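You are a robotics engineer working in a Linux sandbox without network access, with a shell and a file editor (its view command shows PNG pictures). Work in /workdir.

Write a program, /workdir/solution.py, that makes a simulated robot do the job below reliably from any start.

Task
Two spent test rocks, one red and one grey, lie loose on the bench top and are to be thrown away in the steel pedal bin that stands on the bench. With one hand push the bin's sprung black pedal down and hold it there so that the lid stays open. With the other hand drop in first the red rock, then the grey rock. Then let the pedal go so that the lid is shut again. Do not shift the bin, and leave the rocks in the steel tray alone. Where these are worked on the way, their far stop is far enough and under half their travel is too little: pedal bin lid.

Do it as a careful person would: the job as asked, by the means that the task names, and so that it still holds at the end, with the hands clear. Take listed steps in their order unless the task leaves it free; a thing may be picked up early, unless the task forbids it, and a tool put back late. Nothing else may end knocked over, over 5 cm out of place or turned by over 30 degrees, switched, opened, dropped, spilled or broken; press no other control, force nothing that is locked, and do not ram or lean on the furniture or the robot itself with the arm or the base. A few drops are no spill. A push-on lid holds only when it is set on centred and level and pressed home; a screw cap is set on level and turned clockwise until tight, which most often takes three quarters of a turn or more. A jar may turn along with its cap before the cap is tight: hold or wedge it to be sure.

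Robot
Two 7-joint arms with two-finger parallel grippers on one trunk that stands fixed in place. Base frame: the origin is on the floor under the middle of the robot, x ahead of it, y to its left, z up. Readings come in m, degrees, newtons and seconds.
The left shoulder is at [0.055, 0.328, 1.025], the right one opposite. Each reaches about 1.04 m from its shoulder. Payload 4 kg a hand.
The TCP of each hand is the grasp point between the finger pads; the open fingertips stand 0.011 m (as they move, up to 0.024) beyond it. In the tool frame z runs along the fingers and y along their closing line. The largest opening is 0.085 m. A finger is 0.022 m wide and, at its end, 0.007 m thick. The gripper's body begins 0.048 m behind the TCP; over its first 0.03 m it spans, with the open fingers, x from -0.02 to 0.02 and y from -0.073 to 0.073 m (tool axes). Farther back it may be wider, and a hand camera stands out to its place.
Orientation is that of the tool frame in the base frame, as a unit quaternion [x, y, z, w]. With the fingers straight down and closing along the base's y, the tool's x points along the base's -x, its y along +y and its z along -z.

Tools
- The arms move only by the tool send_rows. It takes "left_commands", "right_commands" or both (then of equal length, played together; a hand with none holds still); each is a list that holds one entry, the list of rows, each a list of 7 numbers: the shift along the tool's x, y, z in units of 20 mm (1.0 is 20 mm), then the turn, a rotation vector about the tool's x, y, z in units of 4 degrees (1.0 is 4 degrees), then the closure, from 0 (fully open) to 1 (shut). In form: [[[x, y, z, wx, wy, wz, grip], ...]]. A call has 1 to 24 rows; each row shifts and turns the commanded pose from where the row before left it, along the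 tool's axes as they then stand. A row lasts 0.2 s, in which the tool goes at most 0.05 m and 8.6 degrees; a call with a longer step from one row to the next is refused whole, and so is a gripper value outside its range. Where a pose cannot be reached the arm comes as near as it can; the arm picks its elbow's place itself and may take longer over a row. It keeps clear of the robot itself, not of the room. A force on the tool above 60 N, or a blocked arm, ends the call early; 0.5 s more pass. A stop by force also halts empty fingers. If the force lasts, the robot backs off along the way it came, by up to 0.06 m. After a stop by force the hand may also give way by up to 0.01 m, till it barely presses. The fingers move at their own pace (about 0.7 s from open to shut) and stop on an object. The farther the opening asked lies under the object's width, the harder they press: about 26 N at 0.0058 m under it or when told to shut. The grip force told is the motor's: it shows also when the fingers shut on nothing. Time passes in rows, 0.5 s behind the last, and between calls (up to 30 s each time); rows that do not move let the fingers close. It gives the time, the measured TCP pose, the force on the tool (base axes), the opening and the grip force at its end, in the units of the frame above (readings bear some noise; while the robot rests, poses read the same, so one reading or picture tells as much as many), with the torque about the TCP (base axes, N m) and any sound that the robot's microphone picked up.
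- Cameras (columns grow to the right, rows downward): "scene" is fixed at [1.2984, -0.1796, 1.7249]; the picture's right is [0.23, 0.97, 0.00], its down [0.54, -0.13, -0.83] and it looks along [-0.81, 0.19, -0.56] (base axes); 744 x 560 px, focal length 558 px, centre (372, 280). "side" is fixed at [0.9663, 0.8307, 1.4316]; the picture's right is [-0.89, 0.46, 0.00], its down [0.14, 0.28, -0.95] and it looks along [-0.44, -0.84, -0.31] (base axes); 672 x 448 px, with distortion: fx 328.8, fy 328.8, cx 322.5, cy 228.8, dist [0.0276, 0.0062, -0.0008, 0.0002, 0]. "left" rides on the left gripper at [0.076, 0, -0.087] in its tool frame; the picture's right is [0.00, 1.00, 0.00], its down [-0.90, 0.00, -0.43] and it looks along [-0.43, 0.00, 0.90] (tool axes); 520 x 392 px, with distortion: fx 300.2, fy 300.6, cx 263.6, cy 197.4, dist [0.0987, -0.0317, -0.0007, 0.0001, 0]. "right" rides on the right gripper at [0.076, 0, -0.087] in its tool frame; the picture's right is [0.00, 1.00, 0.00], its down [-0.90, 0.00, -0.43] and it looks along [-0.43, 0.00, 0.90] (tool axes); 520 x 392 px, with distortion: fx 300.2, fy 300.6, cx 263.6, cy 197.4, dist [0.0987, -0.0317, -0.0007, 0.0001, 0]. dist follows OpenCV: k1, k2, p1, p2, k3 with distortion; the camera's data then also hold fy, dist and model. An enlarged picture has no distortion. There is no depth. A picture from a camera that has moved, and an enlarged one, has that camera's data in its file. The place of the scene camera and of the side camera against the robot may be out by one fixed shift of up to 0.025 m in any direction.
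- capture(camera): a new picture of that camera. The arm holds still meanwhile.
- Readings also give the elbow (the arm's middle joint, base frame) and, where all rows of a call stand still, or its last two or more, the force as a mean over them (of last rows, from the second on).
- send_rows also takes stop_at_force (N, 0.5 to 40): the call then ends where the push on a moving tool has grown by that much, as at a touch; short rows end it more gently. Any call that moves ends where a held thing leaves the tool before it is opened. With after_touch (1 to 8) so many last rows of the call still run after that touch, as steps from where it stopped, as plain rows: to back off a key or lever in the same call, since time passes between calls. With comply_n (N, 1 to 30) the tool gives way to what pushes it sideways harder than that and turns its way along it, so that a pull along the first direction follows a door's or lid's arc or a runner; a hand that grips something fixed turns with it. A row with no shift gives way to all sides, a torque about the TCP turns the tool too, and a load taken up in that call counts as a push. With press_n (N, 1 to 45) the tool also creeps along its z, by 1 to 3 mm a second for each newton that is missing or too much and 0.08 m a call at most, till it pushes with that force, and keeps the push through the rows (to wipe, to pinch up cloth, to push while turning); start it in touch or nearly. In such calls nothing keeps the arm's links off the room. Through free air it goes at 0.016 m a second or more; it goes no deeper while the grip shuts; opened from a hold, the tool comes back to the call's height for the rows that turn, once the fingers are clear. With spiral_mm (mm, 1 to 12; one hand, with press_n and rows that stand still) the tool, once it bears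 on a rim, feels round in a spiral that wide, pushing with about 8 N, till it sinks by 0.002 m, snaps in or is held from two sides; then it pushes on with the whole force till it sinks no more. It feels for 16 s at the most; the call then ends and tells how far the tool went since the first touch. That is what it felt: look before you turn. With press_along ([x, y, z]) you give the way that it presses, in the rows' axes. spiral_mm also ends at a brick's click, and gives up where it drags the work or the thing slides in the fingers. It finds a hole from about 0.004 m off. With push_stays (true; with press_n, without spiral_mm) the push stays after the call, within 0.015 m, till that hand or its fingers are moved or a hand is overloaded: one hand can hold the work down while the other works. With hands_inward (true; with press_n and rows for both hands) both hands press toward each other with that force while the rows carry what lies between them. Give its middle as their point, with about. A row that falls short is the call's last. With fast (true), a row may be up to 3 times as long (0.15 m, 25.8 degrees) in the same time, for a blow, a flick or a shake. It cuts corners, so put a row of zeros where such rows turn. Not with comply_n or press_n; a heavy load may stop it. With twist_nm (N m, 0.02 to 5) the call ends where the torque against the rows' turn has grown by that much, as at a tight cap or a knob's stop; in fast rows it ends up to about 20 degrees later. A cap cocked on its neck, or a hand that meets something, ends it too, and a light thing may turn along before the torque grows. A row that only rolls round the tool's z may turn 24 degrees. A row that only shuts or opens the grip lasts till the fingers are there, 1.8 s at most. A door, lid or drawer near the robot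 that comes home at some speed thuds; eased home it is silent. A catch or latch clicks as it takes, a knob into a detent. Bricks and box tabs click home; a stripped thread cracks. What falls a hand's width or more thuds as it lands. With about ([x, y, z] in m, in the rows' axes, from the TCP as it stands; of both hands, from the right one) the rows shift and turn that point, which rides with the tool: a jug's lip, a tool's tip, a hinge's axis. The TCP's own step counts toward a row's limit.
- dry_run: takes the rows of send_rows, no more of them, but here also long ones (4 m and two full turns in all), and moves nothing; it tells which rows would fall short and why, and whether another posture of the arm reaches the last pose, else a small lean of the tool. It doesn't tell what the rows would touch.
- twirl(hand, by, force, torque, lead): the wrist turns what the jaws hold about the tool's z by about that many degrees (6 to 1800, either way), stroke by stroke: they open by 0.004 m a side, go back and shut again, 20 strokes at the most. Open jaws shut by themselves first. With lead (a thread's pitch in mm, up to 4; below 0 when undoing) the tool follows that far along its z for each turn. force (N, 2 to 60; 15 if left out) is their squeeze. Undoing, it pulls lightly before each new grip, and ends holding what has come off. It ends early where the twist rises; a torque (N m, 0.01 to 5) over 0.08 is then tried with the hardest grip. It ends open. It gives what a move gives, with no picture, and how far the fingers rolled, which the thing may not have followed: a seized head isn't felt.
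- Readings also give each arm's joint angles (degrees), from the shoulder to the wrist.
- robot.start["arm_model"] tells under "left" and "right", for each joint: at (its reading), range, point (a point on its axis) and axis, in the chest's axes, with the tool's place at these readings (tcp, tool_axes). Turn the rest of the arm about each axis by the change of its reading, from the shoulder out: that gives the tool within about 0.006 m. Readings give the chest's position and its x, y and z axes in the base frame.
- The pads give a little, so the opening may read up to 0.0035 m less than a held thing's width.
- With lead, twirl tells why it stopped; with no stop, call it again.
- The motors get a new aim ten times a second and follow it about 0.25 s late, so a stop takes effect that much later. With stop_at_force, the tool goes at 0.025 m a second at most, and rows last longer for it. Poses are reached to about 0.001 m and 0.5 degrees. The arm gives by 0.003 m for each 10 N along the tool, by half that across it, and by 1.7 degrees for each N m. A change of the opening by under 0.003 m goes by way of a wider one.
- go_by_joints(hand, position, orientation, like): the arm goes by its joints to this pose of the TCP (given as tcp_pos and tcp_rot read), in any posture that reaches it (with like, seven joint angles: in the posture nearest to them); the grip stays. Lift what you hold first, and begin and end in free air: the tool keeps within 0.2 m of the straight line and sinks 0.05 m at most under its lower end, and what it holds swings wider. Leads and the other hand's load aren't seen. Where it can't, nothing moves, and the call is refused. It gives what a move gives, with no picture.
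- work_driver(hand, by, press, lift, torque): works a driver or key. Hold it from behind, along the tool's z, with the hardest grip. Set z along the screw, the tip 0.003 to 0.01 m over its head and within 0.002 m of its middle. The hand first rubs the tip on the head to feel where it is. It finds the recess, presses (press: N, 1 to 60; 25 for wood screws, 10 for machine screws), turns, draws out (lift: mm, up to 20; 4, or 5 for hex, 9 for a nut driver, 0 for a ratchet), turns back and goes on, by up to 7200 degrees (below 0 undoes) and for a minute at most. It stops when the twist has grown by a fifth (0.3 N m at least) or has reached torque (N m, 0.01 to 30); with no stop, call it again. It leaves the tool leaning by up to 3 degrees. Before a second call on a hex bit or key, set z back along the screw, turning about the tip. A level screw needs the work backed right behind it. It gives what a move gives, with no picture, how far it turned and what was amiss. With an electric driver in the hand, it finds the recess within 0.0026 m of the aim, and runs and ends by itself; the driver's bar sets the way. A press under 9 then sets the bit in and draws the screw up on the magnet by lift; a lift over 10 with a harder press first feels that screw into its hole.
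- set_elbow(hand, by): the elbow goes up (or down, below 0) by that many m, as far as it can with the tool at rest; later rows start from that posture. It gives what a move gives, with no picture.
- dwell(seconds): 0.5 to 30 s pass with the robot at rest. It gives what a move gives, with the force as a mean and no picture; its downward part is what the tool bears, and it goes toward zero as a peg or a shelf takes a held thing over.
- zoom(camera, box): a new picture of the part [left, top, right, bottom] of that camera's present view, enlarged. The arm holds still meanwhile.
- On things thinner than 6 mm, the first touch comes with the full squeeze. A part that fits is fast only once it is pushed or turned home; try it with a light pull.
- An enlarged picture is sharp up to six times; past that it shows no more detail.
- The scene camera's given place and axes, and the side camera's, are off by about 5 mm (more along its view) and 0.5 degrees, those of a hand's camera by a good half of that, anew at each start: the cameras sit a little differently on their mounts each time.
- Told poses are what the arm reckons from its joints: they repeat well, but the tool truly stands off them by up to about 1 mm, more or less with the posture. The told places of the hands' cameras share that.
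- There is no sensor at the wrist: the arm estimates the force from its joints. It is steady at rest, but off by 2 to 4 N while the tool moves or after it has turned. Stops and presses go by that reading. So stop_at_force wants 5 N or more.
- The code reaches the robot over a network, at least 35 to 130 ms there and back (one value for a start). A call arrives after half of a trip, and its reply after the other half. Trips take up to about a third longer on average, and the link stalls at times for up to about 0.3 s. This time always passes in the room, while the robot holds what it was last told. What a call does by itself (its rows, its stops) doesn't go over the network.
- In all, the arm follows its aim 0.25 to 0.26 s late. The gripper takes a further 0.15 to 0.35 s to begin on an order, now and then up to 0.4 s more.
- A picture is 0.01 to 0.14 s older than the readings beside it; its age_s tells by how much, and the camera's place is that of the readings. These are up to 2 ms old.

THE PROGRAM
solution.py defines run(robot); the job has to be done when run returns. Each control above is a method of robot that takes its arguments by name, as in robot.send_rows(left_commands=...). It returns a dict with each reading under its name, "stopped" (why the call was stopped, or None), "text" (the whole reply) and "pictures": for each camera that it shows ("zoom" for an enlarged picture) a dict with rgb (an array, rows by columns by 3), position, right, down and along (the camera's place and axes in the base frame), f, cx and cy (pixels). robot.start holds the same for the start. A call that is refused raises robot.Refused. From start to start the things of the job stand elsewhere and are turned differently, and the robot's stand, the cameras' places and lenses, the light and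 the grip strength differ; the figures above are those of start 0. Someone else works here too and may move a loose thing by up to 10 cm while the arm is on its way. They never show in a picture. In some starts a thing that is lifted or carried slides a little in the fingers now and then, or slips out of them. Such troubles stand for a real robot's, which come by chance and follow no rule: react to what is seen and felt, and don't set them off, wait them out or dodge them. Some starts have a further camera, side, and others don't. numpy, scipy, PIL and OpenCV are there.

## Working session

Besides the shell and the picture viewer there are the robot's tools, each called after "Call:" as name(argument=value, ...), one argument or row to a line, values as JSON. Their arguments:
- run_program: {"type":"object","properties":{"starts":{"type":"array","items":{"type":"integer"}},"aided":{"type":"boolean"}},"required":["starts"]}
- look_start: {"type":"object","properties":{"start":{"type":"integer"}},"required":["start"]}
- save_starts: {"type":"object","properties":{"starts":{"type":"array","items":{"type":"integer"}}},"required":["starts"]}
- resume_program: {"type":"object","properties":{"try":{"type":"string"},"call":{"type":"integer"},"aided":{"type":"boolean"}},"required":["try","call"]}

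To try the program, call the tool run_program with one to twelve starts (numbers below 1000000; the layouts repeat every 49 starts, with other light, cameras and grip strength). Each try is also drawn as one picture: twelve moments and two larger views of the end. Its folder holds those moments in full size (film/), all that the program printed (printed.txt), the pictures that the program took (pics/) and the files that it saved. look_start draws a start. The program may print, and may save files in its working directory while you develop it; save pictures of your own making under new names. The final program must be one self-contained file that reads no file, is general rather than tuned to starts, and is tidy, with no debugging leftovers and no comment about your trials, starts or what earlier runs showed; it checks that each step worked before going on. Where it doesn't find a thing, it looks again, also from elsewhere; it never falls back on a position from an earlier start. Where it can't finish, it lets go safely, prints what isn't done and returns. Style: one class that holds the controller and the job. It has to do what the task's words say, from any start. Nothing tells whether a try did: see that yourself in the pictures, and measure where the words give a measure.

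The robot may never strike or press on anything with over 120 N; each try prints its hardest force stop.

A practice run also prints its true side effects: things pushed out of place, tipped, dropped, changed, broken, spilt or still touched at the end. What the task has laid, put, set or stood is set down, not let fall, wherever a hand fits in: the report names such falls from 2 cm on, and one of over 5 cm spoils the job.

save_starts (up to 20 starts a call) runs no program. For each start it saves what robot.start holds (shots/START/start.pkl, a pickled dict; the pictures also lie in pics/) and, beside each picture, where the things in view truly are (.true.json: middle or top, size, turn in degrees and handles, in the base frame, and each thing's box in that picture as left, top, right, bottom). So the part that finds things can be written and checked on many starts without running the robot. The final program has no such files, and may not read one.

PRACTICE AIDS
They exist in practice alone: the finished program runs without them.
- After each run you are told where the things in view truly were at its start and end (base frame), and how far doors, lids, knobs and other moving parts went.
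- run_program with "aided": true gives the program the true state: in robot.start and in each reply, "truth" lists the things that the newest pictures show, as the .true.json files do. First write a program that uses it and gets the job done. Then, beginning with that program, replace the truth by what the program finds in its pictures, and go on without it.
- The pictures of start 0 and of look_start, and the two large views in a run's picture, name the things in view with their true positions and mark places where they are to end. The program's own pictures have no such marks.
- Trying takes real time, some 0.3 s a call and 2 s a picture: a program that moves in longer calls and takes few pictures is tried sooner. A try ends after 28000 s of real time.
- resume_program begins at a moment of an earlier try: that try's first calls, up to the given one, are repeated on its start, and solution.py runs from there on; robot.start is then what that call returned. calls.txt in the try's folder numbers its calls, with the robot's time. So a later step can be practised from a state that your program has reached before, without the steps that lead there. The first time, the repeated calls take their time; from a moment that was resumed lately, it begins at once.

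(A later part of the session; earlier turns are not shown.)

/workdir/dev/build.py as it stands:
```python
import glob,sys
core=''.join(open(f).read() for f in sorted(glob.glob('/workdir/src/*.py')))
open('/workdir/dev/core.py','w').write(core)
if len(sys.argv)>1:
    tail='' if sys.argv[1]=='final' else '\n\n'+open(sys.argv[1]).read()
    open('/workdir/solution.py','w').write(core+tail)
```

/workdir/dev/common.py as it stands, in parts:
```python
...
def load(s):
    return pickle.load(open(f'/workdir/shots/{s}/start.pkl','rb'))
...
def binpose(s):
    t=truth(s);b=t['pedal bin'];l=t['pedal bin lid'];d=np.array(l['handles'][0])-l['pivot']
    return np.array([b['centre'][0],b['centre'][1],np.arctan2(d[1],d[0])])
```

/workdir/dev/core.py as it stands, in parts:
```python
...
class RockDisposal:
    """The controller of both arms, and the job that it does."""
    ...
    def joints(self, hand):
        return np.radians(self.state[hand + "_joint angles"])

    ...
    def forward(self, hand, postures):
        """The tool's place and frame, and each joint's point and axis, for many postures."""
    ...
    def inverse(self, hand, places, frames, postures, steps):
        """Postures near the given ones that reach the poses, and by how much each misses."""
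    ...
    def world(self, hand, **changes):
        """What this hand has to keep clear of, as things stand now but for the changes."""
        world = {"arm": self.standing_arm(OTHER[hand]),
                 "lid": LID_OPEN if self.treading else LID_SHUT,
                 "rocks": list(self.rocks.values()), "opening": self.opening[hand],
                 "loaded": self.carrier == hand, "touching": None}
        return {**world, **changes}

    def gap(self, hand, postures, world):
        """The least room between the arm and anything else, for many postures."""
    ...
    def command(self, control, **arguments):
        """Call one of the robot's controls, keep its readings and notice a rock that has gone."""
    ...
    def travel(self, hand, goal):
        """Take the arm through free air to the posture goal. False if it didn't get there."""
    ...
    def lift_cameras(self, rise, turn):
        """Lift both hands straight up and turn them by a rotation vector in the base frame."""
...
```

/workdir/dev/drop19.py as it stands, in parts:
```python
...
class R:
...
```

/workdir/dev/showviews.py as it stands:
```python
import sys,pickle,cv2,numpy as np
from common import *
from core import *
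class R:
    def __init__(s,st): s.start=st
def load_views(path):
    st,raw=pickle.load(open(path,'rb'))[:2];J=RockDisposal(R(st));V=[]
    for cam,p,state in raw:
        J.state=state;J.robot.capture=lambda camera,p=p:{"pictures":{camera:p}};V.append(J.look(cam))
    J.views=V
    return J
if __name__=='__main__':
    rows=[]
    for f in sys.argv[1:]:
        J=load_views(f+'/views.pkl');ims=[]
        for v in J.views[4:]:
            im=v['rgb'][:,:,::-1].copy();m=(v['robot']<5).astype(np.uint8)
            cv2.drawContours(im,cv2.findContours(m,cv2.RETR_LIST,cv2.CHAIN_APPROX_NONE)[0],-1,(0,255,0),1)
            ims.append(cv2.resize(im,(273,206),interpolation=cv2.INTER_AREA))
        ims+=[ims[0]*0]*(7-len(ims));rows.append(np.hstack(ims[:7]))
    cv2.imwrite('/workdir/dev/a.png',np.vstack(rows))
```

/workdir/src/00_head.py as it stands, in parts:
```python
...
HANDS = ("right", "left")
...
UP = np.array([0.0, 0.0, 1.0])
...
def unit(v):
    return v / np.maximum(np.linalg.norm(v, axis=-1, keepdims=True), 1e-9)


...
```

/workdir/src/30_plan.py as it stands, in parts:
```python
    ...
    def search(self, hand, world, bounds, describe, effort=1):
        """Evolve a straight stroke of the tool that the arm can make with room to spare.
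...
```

```bash
cd /workdir && cat dev/anom.py && python3 dev/anom.py 013 200; cat dev/t35.py; cat dev/hmap.py; cat dev/common.py; ls dev runs | head -150
```

```text
import sys,glob,re,numpy as np
for d in sorted(glob.glob(f'/workdir/runs/{sys.argv[1]}_start*')):
    L=open(d+'/log.txt').read().split('\n');o=[];last={};rel=False
    gaps={}
    for l in L:
        if '> let_pedal_go' in l: rel=True
        if 'let_pedal_go  ->' in l: rel=False
        m=re.search(r'find_rock (\w+)  -> rock \[(.*), (.*)\]',l)
        if m:
            p=np.array([float(m[2]),float(m[3])])
            if m[1] in last and np.linalg.norm(p-last[m[1]])>.012: o.append('MOVED %s %.3f'%(m[1],np.linalg.norm(p-last[m[1]])))
            last[m[1]]=p
        m=re.search(r'(plan_drop|plan_pick|choose_tread) .*gap (\S+)',l)
        if m: gaps[m[1][-4:]]=m[2]
        if 'REFUSED' in l or 'EXC' in l or 'LIKE' in l or ('!!' in l and 'stopped' in l) or re.search(r'(travel|slide|pinch|fetch|drop|step_aside) \w+  -> False',l) or '-> None' in l and 'find_rock' in l or 'lid_is_open' in l and 'scene  -> True' not in l and 'scene right left  -> False' not in l: o.append(re.sub(' +',' ',l)[:int(sys.argv[2]) if len(sys.argv)>2 else 150])
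        if rel and 'thud' in l: o.append('lidthud')
    print(d.split('/')[-1],gaps,'early' if 'barred red  -> True' in ''.join(L) else '',*o[:14],sep='\n     ' if len(o)>1 else ' ')
013_start32
     {'drop': '0.018', 'pick': '0.064', 'read': '0.025'}
     
      114.5 67 LIKE [-118.0, -41.0, -173.0, 36.0, -6.0, 72.0, 78.0] miss [5.0, -1.0, 16.0, -0.0, -13.0, 1.0, 4.0] elbow off 0.024
      115.5 68 LIKE [-121.0, -40.0, -183.0, 36.0, 2.0, 71.0, 76.0] miss [9.0, -2.0, 28.0, -0.0, -24.0, 3.0, 7.0] elbow off 0.043
      176.9 99 LIKE [-120.0, -60.0, -43.0, 59.0, -87.0, 90.0, 79.0] miss [6.0, 7.0, -15.0, -0.0, 17.0, -11.0, -3.0] elbow off 0.061
      178.5 100 LIKE [-112.0, -65.0, -8.0, 47.0, -103.0, 92.0, 93.0] miss [15.0, 7.0, -35.0, -1.0, 40.0, -20.0, -2.0] elbow off 0.107
     lidthud
      272.4 147 LIKE [-167.0, 5.0, 163.0, 13.0, -41.0, 76.0, 52.0] miss [11.0, -2.0, -3.0, -2.0, 15.0, 1.0, -1.0] elbow off 0.010
013_start33 {'drop': '0.032', 'pick': '0.064', 'read': '0.024'}   70.7 45 LIKE [-36.0, 22.0, -33.0, 123.0, 4.0, -0.0, -61.0] miss [-2.0, 1.0, -2.0, -1.0, 14.0, 1.0, -13.0] elbow off 0.007
013_start36 {'drop': '0.038', 'pick': '0.064', 'read': '0.024'}   211.2 110 LIKE [-73.0, -1.0, -59.0, 65.0, -10.0, 105.0, -84.0] miss [15.0, 0.0, 13.0, 0.0, 1.0, -0.0, -1.0] elbow off 0.004
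013_start37 {'drop': '0.047', 'pick': '0.017', 'read': '0.010'}  lidthud
013_start38
     {'drop': '0.028', 'pick': '0.038', 'read': '0.013'}
     early
      49.0 34 LIKE [-160.0, -39.0, -165.0, 61.0, -41.0, 53.0, 22.0] miss [6.0, -2.0, 14.0, -1.0, -11.0, 5.0, 5.0] elbow off 0.033
      50.0 35 LIKE [-165.0, -38.0, -174.0, 62.0, -33.0, 50.0, 19.0] miss [13.0, -4.0, 29.0, -1.0, -23.0, 10.0, 9.0] elbow off 0.067
      104.2 52 LIKE [-167.0, -44.0, -173.0, 71.0, -5.0, 63.0, 107.0] miss [11.0, -4.0, 23.0, -2.0, -18.0, 5.0, 12.0] elbow off 0.064
      105.0 53 LIKE [-173.0, -42.0, -185.0, 72.0, 4.0, 60.0, 101.0] miss [16.0, -6.0, 35.0, -2.0, -27.0, 8.0, 17.0] elbow off 0.095
      184.8 101 REFUSED go_by_joints it found no way there; nothing moved [-166.0, -85.0, -61.0, 32.0, -48.0, 15.0, -12.0] from [-165.6, -73.1, -83.5, 36.1, -49.6, 38.6, -25.9]
      191.1 102 LIKE [-167.0, -84.0, -58.0, 32.0, -49.0, 6.0, -26.0] miss [-7.0, 19.0, -95.0, 0.0, -3.0, -33.0, 94.0] elbow off 0.147
      191.1 102 REFUSED go_by_joints it found no way there; nothing moved [-172.0, -75.0, -114.0, 46.0, -46.0, -45.0, 62.0] from [-174.1, -65.1, -152.8, 32.8, -52.6, -27.2, 67.5]
      191.1 102 REFUSED go_by_joints it found no way there; nothing moved [-173.0, -77.0, -111.0, 39.0, -55.0, -35.0, 55.0] from [-174.1, -65.1, -152.8, 32.8, -52.6, -27.2, 67.5]
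      195.3 103 LIKE [-170.0, -74.0, -107.0, 28.0, -47.0, -20.0, 55.0] miss [-3.0, 4.0, -27.0, 0.0, 13.0, -5.0, 13.0] elbow off 0.040
      195.3 103 travel left -> False
      195.3 103 drop grey -> False
013_start62 {'drop': '0.026', 'pick': '0.064', 'read': '0.027'} 
013_start68
     {'drop': '0.003', 'pick': '0.060', 'read': '0.026'}
     
      11.5 9 LIKE [-64.0, 0.0, -42.0, 70.0, -0.0, 92.0, -116.0] miss [-13.0, 1.0, -14.0, -0.0, 1.0, 0.0, -0.0] elbow off 0.002
      136.2 67 LIKE [-18.0, 80.0, -115.0, 67.0, 49.0, 62.0, 61.0] miss [-3.0, -7.0, 13.0, -0.0, -17.0, -6.0, 9.0] elbow off 0.054
      137.2 68 LIKE [-15.0, 87.0, -128.0, 67.0, 66.0, 68.0, 52.0] miss [-6.0, -14.0, 28.0, -0.0, -35.0, -13.0, 18.0] elbow off 0.112
      138.1 69 LIKE [-12.0, 95.0, -142.0, 67.0, 84.0, 74.0, 43.0] miss [-8.0, -22.0, 42.0, -0.0, -53.0, -19.0, 27.0] elbow off 0.171
      142.1 70 LIKE [-13.0, 89.0, -132.0, 60.0, 54.0, 62.0, 66.0] miss [-6.0, -28.0, 64.0, -1.0, -85.0, -6.0, 45.0] elbow off 0.208
      144.0 71 LIKE [-17.0, 75.0, -95.0, 52.0, -5.0, 58.0, 96.0] miss [1.0, -10.0, 26.0, -0.0, -31.0, 6.0, 15.0] elbow off 0.075
      147.8 73 LIKE [-7.0, 85.0, -130.0, 36.0, 38.0, 66.0, 89.0] miss [-4.0, -10.0, 41.0, -0.0, -47.0, -3.0, 16.0] elbow off 0.080
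      178.5 89 LIKE [-8.0, 87.0, -134.0, 47.0, 62.0, 74.0, 50.0] miss [-7.0, -17.0, 51.0, -1.0, -58.0, -12.0, 23.0] elbow off 0.133
      208.0 101 LIKE [-17.0, 83.0, -124.0, 57.0, 65.0, 78.0, 30.0] miss [-3.0, -6.0, 14.0, -0.0, -14.0, -7.0, 5.0] elbow off 0.047
      208.8 102 LIKE [-13.0, 89.0, -138.0, 57.0, 79.0, 84.0, 26.0] miss [-6.0, -11.0, 27.0, -0.0, -28.0, -14.0, 10.0] elbow off 0.094
      209.7 103 LIKE [-10.0, 94.0, -151.0, 58.0, 93.0, 91.0, 21.0] miss [-9.0, -17.0, 41.0, -0.0, -42.0, -21.0, 14.0] elbow off 0.140
      209.7 103 REFUSED go_by_joints it found no way there; nothing moved [4.0, 92.0, -147.0, 29.0, 51.0, 62.0, 77.0] from [-19.7, 77.7, -110.4, 57.1, 50.5, 70.6, 35.1]
      221.2 107 LIKE [3.0, 90.0, -143.0, 32.0, 57.0, 63.0, 74.0] miss [-3.0, -21.0, 100.0, -0.0, -113.0, 1.0, 32.0] elbow off 0.152
      224.6 109 LIKE [-4.0, 85.0, -104.0, 26.0, 13.0, 62.0, 87.0] miss [0.0, -8.0, 42.0, 0.0, -47.0, 3.0, 12.0] elbow off 0.060
013_start75 {'drop': '0.048', 'pick': '0.062', 'read': '0.027'} early lidthud
from drop19 import *
for s in map(int,sys.argv[1:]):
    J=RockDisposal(R(load(s)));J.bin=binpose(s);J.clutter=np.full(MAP_SHAPE,.3);none=np.zeros((0,4))
    for h in HANDS:
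      for op in (0.,.085):
        for eff in (2,4):
            p=J.plan_tread(h,op,eff,arm=none,rocks=[]);w=J.world(h,lid=LID_SWING,opening=op,touching='pedal',arm=none,rocks=[])
            print(s,h,op,'gap %.4f cost %.3f'%(p['gap'],p['cost']),J.gap(h,p['postures'],w).round(4),p['genes'].round(3),np.degrees(p['postures'][-1]).round())
        if p['gap']>-.02 and p['gap']<.01: print(parts(J,h,p['postures'],w))
    for k in range(4):
        p=J.plan_drop('left',2,arm=none);print('drop gap %.4f cost %.3f'%(p['gap'],p['cost']),p['genes'].round(3),np.degrees(p['postures'][-1]).round())
from showviews import *
from drop19 import parts
import glob,re
def surveyed(d):
    J=load_views(d+'/views.pkl');s=int(d.split('start')[1])%49
    n=len(J.views)
    try:
        L=open(d+'/log.txt').read().split(' survey  ->')[0];n=len(re.findall(r'look \w+ #',L))
    except Exception: pass
    J.all=J.views;J.views=[v for v in J.views[:n] if v['camera'] in HANDS]
    J.state=pickle.load(open(d+'/views.pkl','rb'))[1][0][2]
    J.bin=J.fit_bin(binpose(s));J.outline_bench()
    J.rocks={n:r for n in ROCKS if (r:=J.find_rock(n,J.views))}
    J.map_clutter();return J
def draw(J,plans=(),box=(.55,1.1,-.5,.35),k=12):
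    im=cv2.applyColorMap((J.height*15).astype(np.uint8),cv2.COLORMAP_JET);im[J.height==0]=255;im[(J.height==0)&(J.inland<0)]=190
    im=cv2.resize(im,None,fx=k,fy=k,interpolation=0);c=lambda p:(int((p[1]+1.055)*100*k),int((p[0]+.005)*100*k))
    cv2.circle(im,c(J.bin),int(12.5*k),(0,0,0));cv2.polylines(im,[np.array([c(from_bin_frame(np.array([x,y,0]),J.bin)) for x,y in((.128,-.045),(.176,-.045),(.176,.045),(.128,.045))])],True,(0,0,0),2)
    for r in J.rocks.values(): cv2.circle(im,c(r['place']),int(2.4*k),(0,0,255),2)
    for h,p in plans:
        C,R=J.arm_balls(h,p['postures'][-1:],p['opening']);d=J.clutter_distance(C[0])-R
        for q,r,e in zip(C[0],R,d): cv2.circle(im,c(q),int(r*100*k),(255,0,255) if e<.008 else (0,120,0),1)
    a,b=c((box[0],box[2])),c((box[1],box[3]))
    return im[a[1]:b[1],a[0]:b[0]]
if __name__=='__main__':
    ims=[]
    for d in sys.argv[1:]:
        J=surveyed(d);P=[]
        for h in HANDS:
            ps=[J.plan_tread(h,op,3,arm=POST,rocks=[]) for op in(0.,.085)]
            for p in ps: print(d,h,p['opening'],'gap %.4f cost %.3f'%(p['gap'],p['cost']),p['genes'].round(3))
            p=min(ps,key=lambda p:p['cost'])
            if p['gap']>-.1: P.append((h,p))
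        ims.append(draw(J,P,k=9))
    cv2.imwrite('a.png',np.hstack(ims))
import pickle,json,glob,os
import numpy as np
def load(s):
    return pickle.load(open(f'/workdir/shots/{s}/start.pkl','rb'))
def truth(s):
    out={}
    for f in glob.glob(f'/workdir/shots/{s}/pics/*.true.json'):
        for t in json.load(open(f))['things']:
            n=t['name']
            if n=='test rock': n='red' if abs(t['size'][1]-0.045)<1e-3 else 'grey' if abs(t['size'][1]-0.039)<1e-3 else 'rock%s'%t['size']
            out[n]=t
    return out
def starts(): return sorted(int(x) for x in os.listdir('/workdir/shots'))
import cv2
def project(c,P):
    d=np.asarray(P,float)-c['position'];z=d@c['along'];zz=np.maximum(z,1e-3)
    x=(d@c['right'])/zz;y=(d@c['down'])/zz
    k1,k2,p1,p2,k3=c.get('dist',np.zeros(5));r2=np.minimum(x*x+y*y,2.0);g=1+r2*(k1+r2*(k2+r2*k3))
    u=x*g+2*p1*x*y+p2*(r2+2*x*x);v=y*g+p1*(r2+2*y*y)+2*p2*x*y
    uv=np.stack([c['cx']+c['f']*u,c['cy']+c.get('fy',c['f'])*v],-1)
    h,w=c['rgb'].shape[:2]
    return uv,(z>.02)&(uv[...,0]>0)&(uv[...,0]<w-1)&(uv[...,1]>0)&(uv[...,1]<h-1)
def binpose(s):
    t=truth(s);b=t['pedal bin'];l=t['pedal bin lid'];d=np.array(l['handles'][0])-l['pivot']
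    return np.array([b['centre'][0],b['centre'][1],np.arctan2(d[1],d[0])])
dev:
a.png
anom.py
b.png
binc.py
build.py
camvar.py
closet.py
common.py
core.py
drop19.py
f1.txt
f2.txt
face.py
feas.py
fp.py
geo.py
grid.py
hard.py
hmap.py
kin.py
m1.png
m2.png
m3.png
mapt.py
maskv.py
mont.py
ov.py
pedv.py
redv.py
rockt.py
rv.py
scat.py
showviews.py
summ.py
sumrun.py
surveys.py
t35.py
tail_like.py
tail_log.py
tail_survey.py
tintv.py
true35.py
wid.py

runs:
003_start0
004_start0
005_start0
005_start35
005_start4
006_start50
006_start51
006_start52
006_start54
006_start55
006_start56
006_start57
006_start58
006_start59
006_start60
006_start61
006_start62
007_start63
007_start65
007_start68
007_start70
007_start72
007_start73
007_start74
007_start75
007_start78
007_start79
007_start83
007_start86
008_start0
009_start0
009_start1
009_start3
009_start5
010_start12
010_start19
010_start21
010_start23
010_start24
010_start25
010_start26
010_start29
010_start30
010_start34
010_start35
010_start4
011_start10
011_start11
011_start13
011_start19
011_start2
011_start26
011_start30
011_start34
011_start6
011_start7
011_start8
011_start9
012_start13
012_start14
012_start15
012_start16
012_start17
012_start18
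012_start20
012_start22
012_start27
012_start28
012_start31
012_start35
013_start32
013_start33
013_start36
013_start37
013_start38
013_start62
013_start68
013_start75
```

```bash
cd /workdir && head -30 runs/013_start68/calls.txt | cut -c1-300; sed -n '/choose_tread  ->/,$p' runs/013_start68/log.txt | cut -c1-190 | head -120; cat dev/tail_like.py
```

```text
1 2.6 s send_rows
2 2.7 s capture
3 3.0 s capture
4 3.2 s capture
5 3.4 s capture
6 6.3 s go_by_joints
7 8.6 s go_by_joints
8 9.9 s go_by_joints
9 11.5 s go_by_joints
10 13.9 s go_by_joints
11 14.9 s go_by_joints
12 15.0 s capture
13 17.7 s go_by_joints
14 17.8 s capture
15 21.2 s go_by_joints
16 22.3 s go_by_joints
17 23.6 s go_by_joints
18 24.8 s go_by_joints
19 25.8 s go_by_joints
20 27.0 s go_by_joints
21 29.2 s go_by_joints
22 30.1 s go_by_joints
23 31.1 s go_by_joints
24 33.0 s go_by_joints
25 34.3 s go_by_joints
26 36.5 s go_by_joints
27 38.5 s go_by_joints
28 40.6 s go_by_joints
29 40.7 s capture
30 42.8 s go_by_joints
  65.6  44 choose_tread  -> gap 0.026 cost 0.013 genes [0.161, -0.012, -1.331, 0.77, -1.773]
  65.6  44 > dispose red
  65.6  44   plan_pick left  -> gap 0.064 cost 0.002 genes [3.928, -0.009, -0.0]
  65.6  44   barred red  -> False
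  65.6  44   > tread
  92.3  45     set_opening right  -> 0.000
  92.3  45     > step_aside left
  92.3  45     step_aside left  -> True
  93.8  47     look right #10
  93.8  47     fit_bin  -> [0.678, -0.277, -0.783]
  93.8  47       match [0.97 1.  ]
 104.4  50     !! send_rows None ['heard: click'] [([0.784, -0.412, 0.815], [-3.4, -0.5, 10.6], 0.0), ([0.557, 0.041, 1.16], [-0.1, 7.1, 5.3], 0.0852)]
 107.8  54     keep_pedal_down  -> None
 107.8  54       height -0.0027 [-5.4, -0.2, 14.7]
 107.8  54   tread  -> None
 107.8  54   > fetch red
 107.8  54     keep_pedal_down  -> None
 107.8  54       height -0.0027 [-5.4, -0.2, 14.7]
 109.6  55     set_opening left  -> 0.072
 109.6  55     plan_pick left 1 -> gap 0.064 cost 0.002 genes [3.927, -0.011, 0.0]
 112.0  56     > pinch red
 112.0  57       look left #11
 112.0  57       find_rock red  -> rock [0.5, 0.192]
 115.5  59       look left #12
 115.5  59       find_rock red  -> rock [0.5, 0.191]
 120.6  61       set_opening left  -> 0.044
 122.0  62       set_opening left  -> 0.044
 124.8  63     pinch red  -> True
 124.8  63   fetch red  -> True
 124.8  63   > drop red
 124.8  63     plan_drop left 1 -> gap -0.003 cost 0.075 genes [0.05, 0.046, -0.027, -1.554, 1.671, 3.22, 0.148, -0.245]
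 124.8  63     plan_drop left 2 -> gap -0.002 cost 0.077 genes [0.058, 0.043, -0.031, -1.494, 1.645, 3.148, 0.024, 0.407]
 124.8  63     plan_drop left 3 -> gap 0.006 cost 0.064 genes [0.059, 0.051, -0.041, -1.556, 1.721, 3.29, 0.233, 0.146]
 136.2  67     LIKE [-18.0, 80.0, -115.0, 67.0, 49.0, 62.0, 61.0] miss [-3.0, -7.0, 13.0, -0.0, -17.0, -6.0, 9.0] elbow off 0.054
 137.2  68     LIKE [-15.0, 87.0, -128.0, 67.0, 66.0, 68.0, 52.0] miss [-6.0, -14.0, 28.0, -0.0, -35.0, -13.0, 18.0] elbow off 0.112
 138.1  69     LIKE [-12.0, 95.0, -142.0, 67.0, 84.0, 74.0, 43.0] miss [-8.0, -22.0, 42.0, -0.0, -53.0, -19.0, 27.0] elbow off 0.171
 142.1  70     LIKE [-13.0, 89.0, -132.0, 60.0, 54.0, 62.0, 66.0] miss [-6.0, -28.0, 64.0, -1.0, -85.0, -6.0, 45.0] elbow off 0.208
 142.1  70     go_to left  -> False
 144.0  71     LIKE [-17.0, 75.0, -95.0, 52.0, -5.0, 58.0, 96.0] miss [1.0, -10.0, 26.0, -0.0, -31.0, 6.0, 15.0] elbow off 0.075
 144.0  71     go_to left  -> False
 147.8  73     LIKE [-7.0, 85.0, -130.0, 36.0, 38.0, 66.0, 89.0] miss [-4.0, -10.0, 41.0, -0.0, -47.0, -3.0, 16.0] elbow off 0.080
 147.8  73     go_to left  -> False
 158.8  81     keep_pedal_down  -> None
 158.8  81       height -0.0028 [-1.9, -0.6, 14.6]
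 158.8  82     look left #13
 158.8  82     lid_is_open left scene  -> True
 167.2  85     !! send_rows None ['heard: thud'] [([0.785, -0.412, 0.81], [-2.0, 0.5, 14.8], 0.0), ([0.738, -0.214, 1.159], [-1.0, -1.0, 0.8], 0.0605)]
 167.2  85     set_opening left  -> 0.060
 170.2  86   drop red  -> True
 170.2  86 dispose red  -> None
 170.2  86 > dispose grey
 170.2  86   > fetch grey
 170.2  86     keep_pedal_down  -> None
 170.2  86       height -0.0028 [-2.3, 0.1, 15.2]
 172.2  87     set_opening left  -> 0.072
 172.2  87     plan_pick left 1 -> gap 0.060 cost 0.005 genes [-2.189, -0.159, 0.007]
 178.5  89     LIKE [-8.0, 87.0, -134.0, 47.0, 62.0, 74.0, 50.0] miss [-7.0, -17.0, 51.0, -1.0, -58.0, -12.0, 23.0] elbow off 0.133
 178.5  89     go_to left  -> False
 187.2  93     > pinch grey
 187.2  94       look left #14
 187.2  94       find_rock grey  -> rock [0.62, 0.301]
 190.8  96       look left #15
 190.8  96       find_rock grey  -> rock [0.62, 0.301]
 195.7  98       set_opening left  -> 0.040
 197.1  99       set_opening left  -> 0.040
 199.7 100     pinch grey  -> True
 199.7 100   fetch grey  -> True
 199.7 100   > drop grey
 199.7 100     plan_drop left 1 -> gap -0.000 cost 0.068 genes [0.044, 0.054, -0.025, -1.508, 1.598, 0.108, 0.249, 0.471]
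 199.7 100     plan_drop left 2 -> gap -0.008 cost 0.082 genes [0.007, 0.063, -0.03, -1.607, 1.722, -2.892, 0.204, 0.481]
 199.7 100     plan_drop left 3 -> gap 0.003 cost 0.066 genes [0.05, 0.057, -0.039, -1.512, 1.744, -3.006, 0.421, 0.535]
 208.0 101     LIKE [-17.0, 83.0, -124.0, 57.0, 65.0, 78.0, 30.0] miss [-3.0, -6.0, 14.0, -0.0, -14.0, -7.0, 5.0] elbow off 0.047
 208.8 102     LIKE [-13.0, 89.0, -138.0, 57.0, 79.0, 84.0, 26.0] miss [-6.0, -11.0, 27.0, -0.0, -28.0, -14.0, 10.0] elbow off 0.094
 209.7 103     LIKE [-10.0, 94.0, -151.0, 58.0, 93.0, 91.0, 21.0] miss [-9.0, -17.0, 41.0, -0.0, -42.0, -21.0, 14.0] elbow off 0.140
 209.7 103     REFUSED go_by_joints it found no way there; nothing moved [4.0, 92.0, -147.0, 29.0, 51.0, 62.0, 77.0] from [-19.7, 77.7, -110.4, 57.1, 50.5, 70.6, 35.1]
 209.7 103     go_to left  -> False
 221.2 107     LIKE [3.0, 90.0, -143.0, 32.0, 57.0, 63.0, 74.0] miss [-3.0, -21.0, 100.0, -0.0, -113.0, 1.0, 32.0] elbow off 0.152
 221.2 107     go_to left  -> False
 224.6 109     LIKE [-4.0, 85.0, -104.0, 26.0, 13.0, 62.0, 87.0] miss [0.0, -8.0, 42.0, 0.0, -47.0, 3.0, 12.0] elbow off 0.060
 224.6 109     go_to left  -> False
 240.7 121     keep_pedal_down  -> None
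 240.7 121       height -0.0027 [-4.2, 1.1, 16.3]
 240.7 122     look left #16
 240.7 122     lid_is_open left scene  -> True
 247.6 124     !! send_rows None ['heard: thud, thud'] [([0.786, -0.412, 0.81], [-3.9, -0.6, 16.1], 0.0), ([0.727, -0.208, 1.157], [0.0, 0.1, 0.3], 0.0608)]
 247.6 124     set_opening left  -> 0.061
 250.3 125   drop grey  -> True
 250.3 125 dispose grey  -> None
 250.3 125 > stand_down
 250.3 125   > let_pedal_go
 250.3 125     > step_aside left
 250.3 125       plan_aside left  -> gap 0.084 cost 0.007 genes [-0.075, 0.162, -0.08, -0.92, 0.379, -1.624]
 258.1 131       LIKE [2.0, 75.0, -128.0, 31.0, 74.0, 89.0, 93.0] miss [-1.0, -3.0, 12.0, -2.0, -13.0, -3.0, 3.0] elbow off 0.020
 263.1 135     step_aside left  -> True
 273.4 138     !! send_rows None ['heard: thud'] [([0.784, -0.413, 0.84], [1.6, -0.1, 2.6], 0.0), ([0.693, 0.04, 1.098], [-2.9, -2.1, 0.1], 0.0608)]
 297.3 144   let_pedal_go  -> None
 323.1 161   LIKE [-77.0, 1.0, -71.0, 60.0, -1.0, 106.0, -106.0] miss [11.0, -1.0, 12.0, 1.0, -1.0, -1.0, 1.0] elbow off 0.005
 343.5 172 stand_down  -> None
 343.5 173 look scene #17
 343.5 174 look right #18
 343.5 175 look left #19
 343.5 175 lid_is_open scene right left  -> False
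def run(robot):
    J=RockDisposal(robot);J.bin=np.array([.7,-.17,np.pi]);np.set_printoptions(precision=1,suppress=True,linewidth=200)
    J.raise_hands();h='left'
    def go(q,like):
        p,f,_,_=J.forward(h,q[None])
        J.command("go_by_joints",hand=h,position=p[0].tolist(),orientation=Rotation.from_matrix(f[0]).as_quat().tolist(),like=np.degrees(like).tolist())
        return J.joints(h)-q
    for tg,d in (((.7,.2),(.2,-.3,-1)),((.6,.3),(0,-.7,-1)),((.6,.35),(.4,.4,-1)),((.8,.1),(.6,-.2,-1)),((.5,.1),(0,0,-1))):
        q=J.plan_look(h,np.r_[tg,BENCH_Z],np.array(d,float),.5)['postures'][0]
        J.travel(h,q);e=J.joints(h)-q;print('q',np.degrees(q),'\n miss',np.degrees(e))
        if np.abs(e).max()>.025:
            for k in (1,2,4):
                print('  k',k,np.degrees(go(q,q-k*e)))
```

View /workdir/runs/013_start68/film.png

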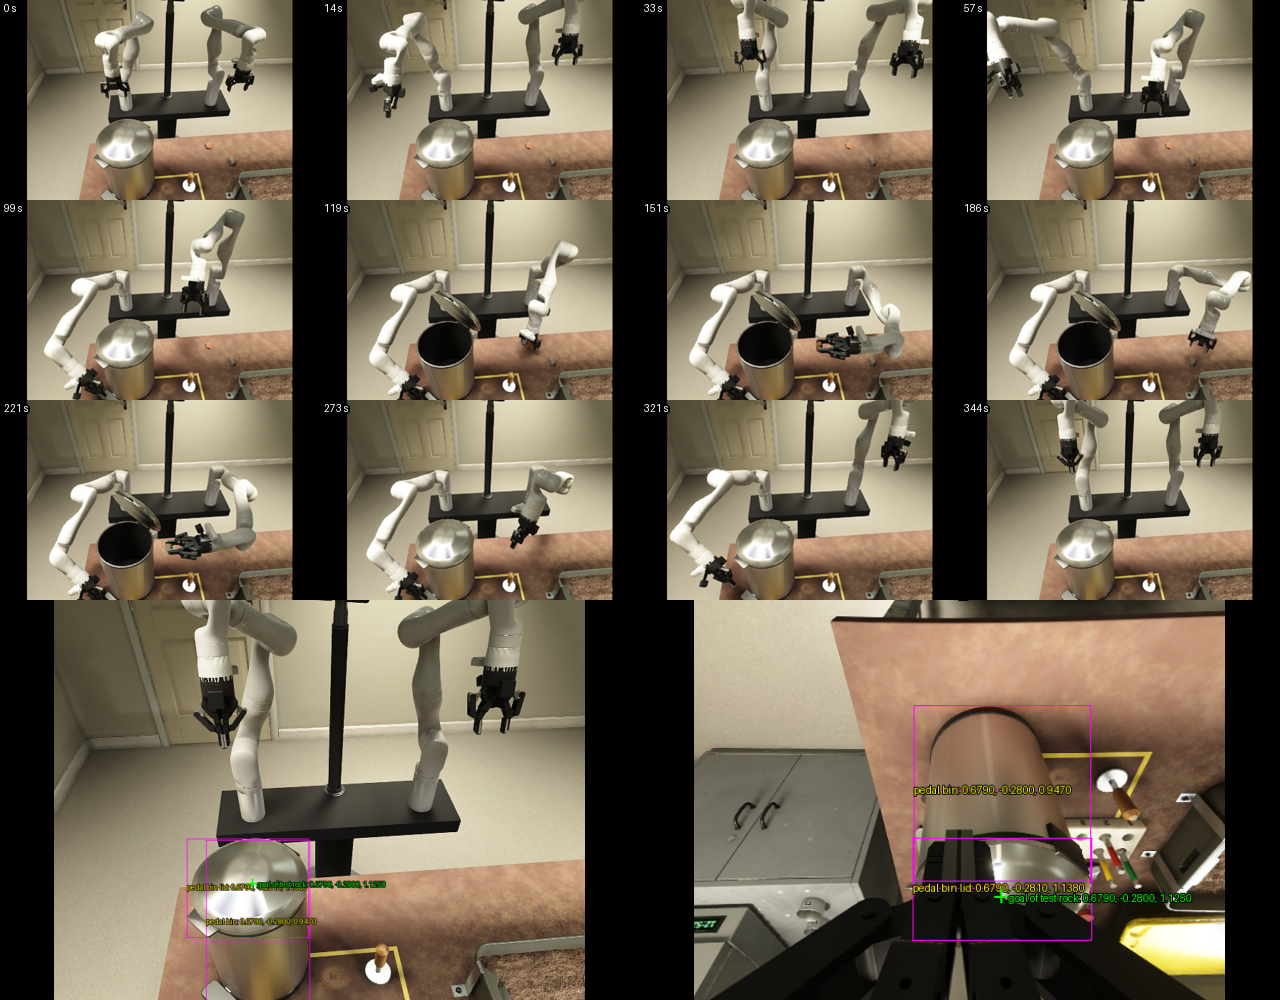

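```bash
cd /workdir/dev && export OMP_NUM_THREADS=1 OPENBLAS_NUM_THREADS=1 && head -20 drop19.py && cat > likes.py <<'E'
from drop19 import *
import re,glob
np.set_printoptions(precision=2,suppress=True,linewidth=220)
def desc(J,h,q):
    p,f,pts,ax=J.forward(h,np.radians(q)[None]);s,e,w=pts[0,[1,3,5]]
    u=unit(w-s);r=(e-s)-((e-s)@u)*u;up=unit(UP-(UP@u)*u);side=np.cross(u,up)
    return 'elb %s wr %s tcp %s swiv %4.0f'%(e,w,p[0],np.degrees(np.arctan2(r@side,r@up)))
for d in sorted(glob.glob('../runs/01[1-3]_start*')):
    st=pickle.load(open(d+'/views.pkl','rb'))[0];J=RockDisposal(R(st))
    for l in open(d+'/log.txt'):
        m=re.search(r'LIKE (\[.*?\]) miss (\[.*?\]) elbow off (\S+)',l)
        if m and float(m[3])>.02:
            q=np.array(eval(m[1]));r=q+eval(m[2])
            h=min(HANDS,key=lambda h:np.linalg.norm(J.forward(h,np.radians(q)[None])[0][0]-[.6,0,1.1]))
            print(d[8:],h,l[:6],'\n   want',q,desc(J,h,q),'\n   got ',r,desc(J,h,r))
print(np.degrees(J.chain['left']['range']).T)
E
python3 likes.py
```

```text
import sys,time
from common import *
import core
from core import *
class R:
    def __init__(s,st): s.start=st
def parts(J,hand,postures,world):
    c,r=J.arm_balls(hand,postures,world['opening']);c,r=c[:,:-5],r[:-5]
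    if world['loaded']:
        c=np.concatenate([c,c[:,:PAD_BALLS].mean(1,keepdims=True)],1);r=np.r_[r,ROCK_RADIUS+.006]
    d=bin_distance(c,J.bin,world['lid'],world['touching']!='pedal')-r
    tb=hand_balls(world['opening'])
    out=[]
    for k in np.argsort(d.min(0))[:5]:
        i=d[:,k].argmin()
        out.append('  ball %d %s step %d d %.4f at %s'%(k,np.round(tb[k],3).tolist() if k<len(tb) else 'arm',i,d[i,k],np.round(into_bin_frame(c[i,k],J.bin),3).tolist()))
    h=c[...,2]-r-BENCH_Z;k=h[:,PAD_BALLS:].min(0).argmin()+PAD_BALLS
    out.append('  bench ball %d %.4f ; arm %.4f'%(k,h[:,k].min(),ball_gap(c,r,np.vstack([POST,world['arm']])).min()))
    return '\n'.join(out)
def drop(self,hand,effort,rmax,opening,lid,**changes):
012_start28 left  187.8 
   want [-124.  -49.    7.   57.  103.   53.  -37.] elb [0.23 0.06 1.3 ] wr [0.19 0.09 1.61] tcp [ 0.   -0.1   1.78] swiv -170 
   got  [-143.  -46.   26.   58.   72.   34.  -36.] elb [0.3  0.14 1.32] wr [0.19 0.08 1.61] tcp [ 0.01 -0.1   1.78] swiv -135
013_start32 left  114.5 
   want [-118.  -41. -173.   36.   -6.   72.   78.] elb [0.17 0.08 1.34] wr [ 0.33 -0.19  1.41] tcp [ 0.41 -0.32  1.15] swiv    7 
   got  [-113.  -42. -157.   36.  -19.   73.   82.] elb [0.15 0.06 1.34] wr [ 0.33 -0.19  1.41] tcp [ 0.41 -0.32  1.14] swiv   20
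013_start32 left  115.5 
   want [-121.  -40. -183.   36.    2.   71.   76.] elb [0.18 0.09 1.35] wr [ 0.33 -0.18  1.42] tcp [ 0.41 -0.33  1.16] swiv   -0 
   got  [-112.  -42. -155.   36.  -22.   74.   83.] elb [0.15 0.06 1.34] wr [ 0.33 -0.19  1.41] tcp [ 0.4  -0.33  1.14] swiv   22
013_start32 left  176.9 
   want [-120.  -60.  -43.   59.  -87.   90.   79.] elb [0.24 0.01 1.23] wr [0.42 0.07 1.48] tcp [0.67 0.1  1.3 ] swiv  121 
   got  [-114.  -53.  -58.   59.  -70.   79.   76.] elb [0.19 0.02 1.27] wr [0.42 0.07 1.48] tcp [0.67 0.11 1.3 ] swiv  100
013_start32 left  178.5 
   want [-112.  -65.   -8.   47. -103.   92.   93.] elb [ 0.2  -0.03  1.2 ] wr [ 0.27 -0.1   1.5 ] tcp [ 0.57 -0.07  1.43] swiv  168 
   got  [-97. -58. -43.  46. -63.  72.  91.] elb [ 0.1  -0.03  1.24] wr [ 0.27 -0.11  1.5 ] tcp [ 0.57 -0.08  1.43] swiv  124
013_start38 left   49.0 
   want [-160.  -39. -165.   61.  -41.   53.   22.] elb [0.3  0.22 1.35] wr [0.61 0.18 1.3 ] tcp [0.75 0.03 1.06] swiv   12 
   got  [-154.  -41. -151.   60.  -52.   58.   27.] elb [0.3  0.19 1.34] wr [0.61 0.18 1.3 ] tcp [0.75 0.03 1.06] swiv   22
013_start38 right   50.0 
   want [-165.  -38. -174.   62.  -33.   50.   19.] elb [ 0.31 -0.25  1.36] wr [ 0.61 -0.19  1.3 ] tcp [ 0.75 -0.05  1.06] swiv   -5 
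   got  [-152.  -42. -145.   61.  -56.   60.   28.] elb [ 0.3  -0.18  1.33] wr [ 0.61 -0.19  1.3 ] tcp [ 0.75 -0.05  1.05] swiv  -26
013_start38 right  104.2 
   want [-167.  -44. -173.   71.   -5.   63.  107.] elb [ 0.34 -0.25  1.33] wr [ 0.62 -0.21  1.19] tcp [ 0.64 -0.21  0.89] swiv   -6 
   got  [-156.  -48. -150.   69.  -23.   68.  119.] elb [ 0.34 -0.19  1.3 ] wr [ 0.63 -0.21  1.19] tcp [ 0.64 -0.21  0.88] swiv  -23
013_start38 right  105.0 
   want [-173.  -42. -185.   72.    4.   60.  101.] elb [ 0.34 -0.28  1.34] wr [ 0.62 -0.21  1.21] tcp [ 0.65 -0.2   0.9 ] swiv    3 
   got  [-157.  -48. -150.   70.  -23.   68.  118.] elb [ 0.34 -0.19  1.3 ] wr [ 0.63 -0.22  1.18] tcp [ 0.63 -0.23  0.87] swiv  -23
013_start38 right  191.1 
   want [-167.  -84.  -58.   32.  -49.    6.  -26.] elb [ 0.47 -0.23  1.06] wr [ 0.75 -0.31  1.17] tcp [ 1.02 -0.42  1.27] swiv -119 
   got  [-174.  -65. -153.   32.  -52.  -27.   68.] elb [ 0.44 -0.27  1.2 ] wr [ 0.75 -0.31  1.18] tcp [ 1.02 -0.41  1.28] swiv  -26
013_start38 right  195.3 
   want [-170.  -74. -107.   28.  -47.  -20.   55.] elb [ 0.46 -0.25  1.13] wr [ 0.76 -0.33  1.16] tcp [ 1.03 -0.38  1.29] swiv  -70 
   got  [-173.  -70. -134.   28.  -34.  -25.   68.] elb [ 0.45 -0.27  1.16] wr [ 0.76 -0.33  1.16] tcp [ 1.04 -0.37  1.29] swiv  -44
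013_start68 left  136.2 
   want [ -18.   80. -115.   67.   49.   62.   61.] elb [0.45 0.47 1.1 ] wr [0.62 0.26 1.25] tcp [ 0.62 -0.03  1.13] swiv -108 
   got  [ -21.   73. -102.   67.   32.   56.   70.] elb [0.43 0.49 1.15] wr [0.62 0.26 1.25] tcp [ 0.62 -0.03  1.14] swiv  -93
013_start68 left  137.2 
   want [ -15.   87. -128.   67.   66.   68.   52.] elb [0.46 0.45 1.05] wr [0.63 0.27 1.24] tcp [ 0.65 -0.02  1.13] swiv -124 
   got  [ -21.   73. -100.   67.   31.   55.   70.] elb [0.43 0.49 1.15] wr [0.63 0.26 1.24] tcp [ 0.63 -0.03  1.12] swiv  -91
013_start68 right  138.1 
   want [ -12.   95. -142.   67.   84.   74.   43.] elb [ 0.47 -0.43  0.99] wr [ 0.64 -0.29  1.21] tcp [ 0.7  -0.01  1.1 ] swiv  140 
   got  [ -20.   73. -100.   67.   31.   55.   70.] elb [ 0.43 -0.48  1.15] wr [ 0.62 -0.25  1.24] tcp [0.62 0.04 1.12] swiv   91
013_start68 left  142.1 
   want [ -13.   89. -132.   60.   54.   62.   66.] elb [0.47 0.44 1.04] wr [0.66 0.28 1.23] tcp [ 0.66 -0.03  1.2 ] swiv -129 
   got  [-19.  61. -68.  59. -31.  56. 111.] elb [0.4  0.46 1.23] wr [0.66 0.28 1.23] tcp [ 0.66 -0.03  1.2 ] swiv  -59
013_start68 right  144.0 
   want [-17.  75. -95.  52.  -5.  58.  96.] elb [ 0.44 -0.46  1.14] wr [ 0.69 -0.28  1.22] tcp [0.66 0.03 1.24] swiv   89 
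   got  [-16.  65. -69.  52. -36.  64. 111.] elb [ 0.42 -0.44  1.21] wr [ 0.69 -0.28  1.21] tcp [0.66 0.03 1.23] swiv   62
013_start68 left  147.8 
   want [  -7.   85. -130.   36.   38.   66.   89.] elb [0.47 0.4  1.07] wr [0.73 0.29 1.21] tcp [ 0.74 -0.02  1.24] swiv -128 
   got  [-11.  75. -89.  36.  -9.  63. 105.] elb [0.46 0.42 1.14] wr [0.73 0.28 1.21] tcp [ 0.74 -0.02  1.23] swiv  -86
013_start68 left  178.5 
   want [  -8.   87. -134.   47.   62.   74.   50.] elb [0.47 0.4  1.05] wr [0.7  0.27 1.23] tcp [ 0.7  -0.02  1.15] swiv -132 
   got  [-15.  70. -83.  46.   4.  62.  73.] elb [0.44 0.44 1.17] wr [0.7  0.28 1.23] tcp [ 0.71 -0.02  1.15] swiv  -77
013_start68 right  208.0 
   want [ -17.   83. -124.   57.   65.   78.   30.] elb [ 0.45 -0.47  1.08] wr [ 0.66 -0.31  1.25] tcp [ 0.69 -0.04  1.09] swiv  119 
   got  [ -20.   77. -110.   57.   51.   71.   35.] elb [ 0.44 -0.48  1.13] wr [ 0.66 -0.3   1.26] tcp [ 0.69 -0.04  1.09] swiv  103
013_start68 right  208.8 
   want [ -13.   89. -138.   57.   79.   84.   26.] elb [ 0.47 -0.44  1.04] wr [ 0.67 -0.31  1.24] tcp [ 0.7  -0.05  1.08] swiv  135 
   got  [ -19.   78. -111.   57.   51.   70.   36.] elb [ 0.44 -0.48  1.12] wr [ 0.66 -0.29  1.25] tcp [ 0.68 -0.03  1.09] swiv  105
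013_start68 right  209.7 
   want [ -10.   94. -151.   58.   93.   91.   21.] elb [ 0.47 -0.42  1.  ] wr [ 0.67 -0.33  1.22] tcp [ 0.72 -0.07  1.06] swiv  150 
   got  [ -19.   77. -110.   58.   51.   70.   35.] elb [ 0.44 -0.48  1.13] wr [ 0.66 -0.29  1.26] tcp [ 0.68 -0.03  1.09] swiv  103
013_start68 left  221.2 
   want [   3.   90. -143.   32.   57.   63.   74.] elb [0.48 0.32 1.03] wr [0.74 0.22 1.17] tcp [ 0.77 -0.09  1.19] swiv -142 
   got  [  0.  69. -43.  32. -56.  64. 106.] elb [0.45 0.34 1.18] wr [0.74 0.22 1.17] tcp [ 0.77 -0.09  1.19] swiv  -42
013_start68 left  224.6 
   want [  -4.   85. -104.   26.   13.   62.   87.] elb [0.48 0.37 1.07] wr [0.76 0.26 1.13] tcp [ 0.8  -0.05  1.15] swiv -103 
   got  [ -4.  77. -62.  26. -34.  65.  99.] elb [0.47 0.37 1.12] wr [0.76 0.26 1.13] tcp [ 0.8  -0.04  1.15] swiv  -62
[[-175. -126. -175.    2. -175. -117. -175.]
 [ 175.  126.  175.  145.  175.  117.  175.]]
```

```bash
cd /workdir && cat > dev/tail_like.py <<'E'
import pickle
def run(robot):
    J=RockDisposal(robot);J.bin=np.array([.7,-.17,np.pi]);out=[]
    J.lift_cameras(.17,(0,-.3,0));h='left'
    def go(q,p,f):
        q0=J.joints(h)
        try: r=J.command("go_by_joints",hand=h,position=p.tolist(),orientation=Rotation.from_matrix(f).as_quat().tolist(),like=np.degrees(q).tolist())
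        except robot.Refused as e: out.append((q0,q,None,str(e)));return False
        out.append((q0,q,J.joints(h),r['text']));return True
    def null(q):
        p,f,pts,ax=J.forward(h,q[None]);Jm=np.concatenate([np.cross(ax,p[:,None]-pts),ax],2)[0].T
        return np.linalg.svd(Jm)[2][-1]
    for q in ((-20,25,0,70,0,80,-90),(-20,50,0,45,0,60,-90),(-20,55,0,30,60,60,-90),(-20,20,0,100,0,-40,0),(-20,40,0,50,-60,80,0)):
        q=np.radians(q);p,f,_,_=J.forward(h,q[None])
        print(np.round(p[0],2),J.travel(h,q))
        for sign in (1,-1):
            c=q.copy();n=null(c);n*=sign*np.sign(n[2]);way=[]
            for k in range(90):
                m=null(c);n=m*np.sign(m@n);c=J.inverse(h,p,f,(c+.05*n)[None],3)[0][0]
                if J.gap(h,c[None],J.world(h))[0]<.04 or np.abs(c).max()>3.0: break
                if k%6==5: way.append(c)
            for c in way: go(c,p[0],f[0])
            J.travel(h,q)
    pickle.dump(out,open('like.pkl','wb'))
E
python3 dev/build.py dev/tail_like.py; cd dev; python3 - <<'E'
from drop19 import *
J=RockDisposal(R(load(0)));J.bin=np.array([.7,-.17,np.pi]);h='left'
for q in ((-20,25,0,70,0,80,-90),(-20,50,0,45,0,60,-90),(-20,55,0,30,60,60,-90),(-20,20,0,100,0,-40,0),(-20,40,0,50,-60,80,0)):
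    q=np.radians(q);p,f,_,_=J.forward(h,q[None]);print(p.round(2),f[0][:,2].round(2),J.gap(h,q[None],J.world(h)))
print(binpose(0))
E
```

```text
[[0.55 0.51 1.07]] [ 0.08  0.03 -1.  ] [0.08453423]
[[0.78 0.59 0.99]] [ 0.4   0.14 -0.91] [0.00921824]
[[0.76 0.83 1.17]] [ 0.25  0.89 -0.39] [0.06073385]
[[0.74 0.58 1.32]] [0.93 0.34 0.17] [0.0869221]
[[0.75 0.3  1.19]] [ 0.45 -0.74 -0.49] [0.07450135]
[ 0.708      -0.168      -2.93370273]
```

```bash
cd /workdir && sed -i 's/(-20,50,0,45,0,60,-90),/(-20,45,0,45,0,50,-90),/' dev/tail_like.py && python3 dev/build.py dev/tail_like.py
```

```text
(no output)
```

Call:
run_program(
  starts=[0],
)

```text
start 0: the program ran to its end; ended at 270 s after 174 calls; force stops 0; side effects: none; picture: runs/014_start0/film.png
truly, at the start (base frame, m): pedal bin lid middle [0.707, -0.168, 1.138], turned to -0.0 degrees (shut 0.0, open 94.0); test rock middle [0.442, 0.249, 0.789], turned 36.0 degrees; pedal bin middle [0.708, -0.168, 0.947], turned -78.0 degrees; test rock middle [0.618, 0.338, 0.789], turned 29.0 degrees; pedal middle [0.561, -0.199, 0.814], turned to -0.0 degrees (shut 0.0, open 6.0)
truly, at the end (base frame, m): pedal bin lid middle [0.707, -0.168, 1.138], turned to -0.0 degrees (shut 0.0, open 94.0); test rock middle [0.442, 0.249, 0.789], turned 36.0 degrees; pedal bin middle [0.708, -0.168, 0.947], turned -78.0 degrees; test rock middle [0.618, 0.338, 0.789], turned 29.0 degrees; soil tamper middle [0.74, 0.22, 0.842], turned -90.0 degrees; sleeved rod middle [0.91, 0.1, 0.855], turned -40.0 degrees; sleeved rod middle [0.97, 0.16, 0.855], turned 110.0 degrees
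truly, parts that move: pedal bin lid turns from 0 (shut) to 94 (open) degrees: -0 at the start, -0 to -0 on the way, -0 at the end; pedal turns from 0 (shut) to 6 (open) degrees: -0 at the start, -0 to -0 on the way, -0 at the end
[0.55 0.51 1.07] True
[0.82 0.61 1.09] True
[0.76 0.83 1.17] True
[0.74 0.58 1.32] True
[0.75 0.3  1.19] True
```

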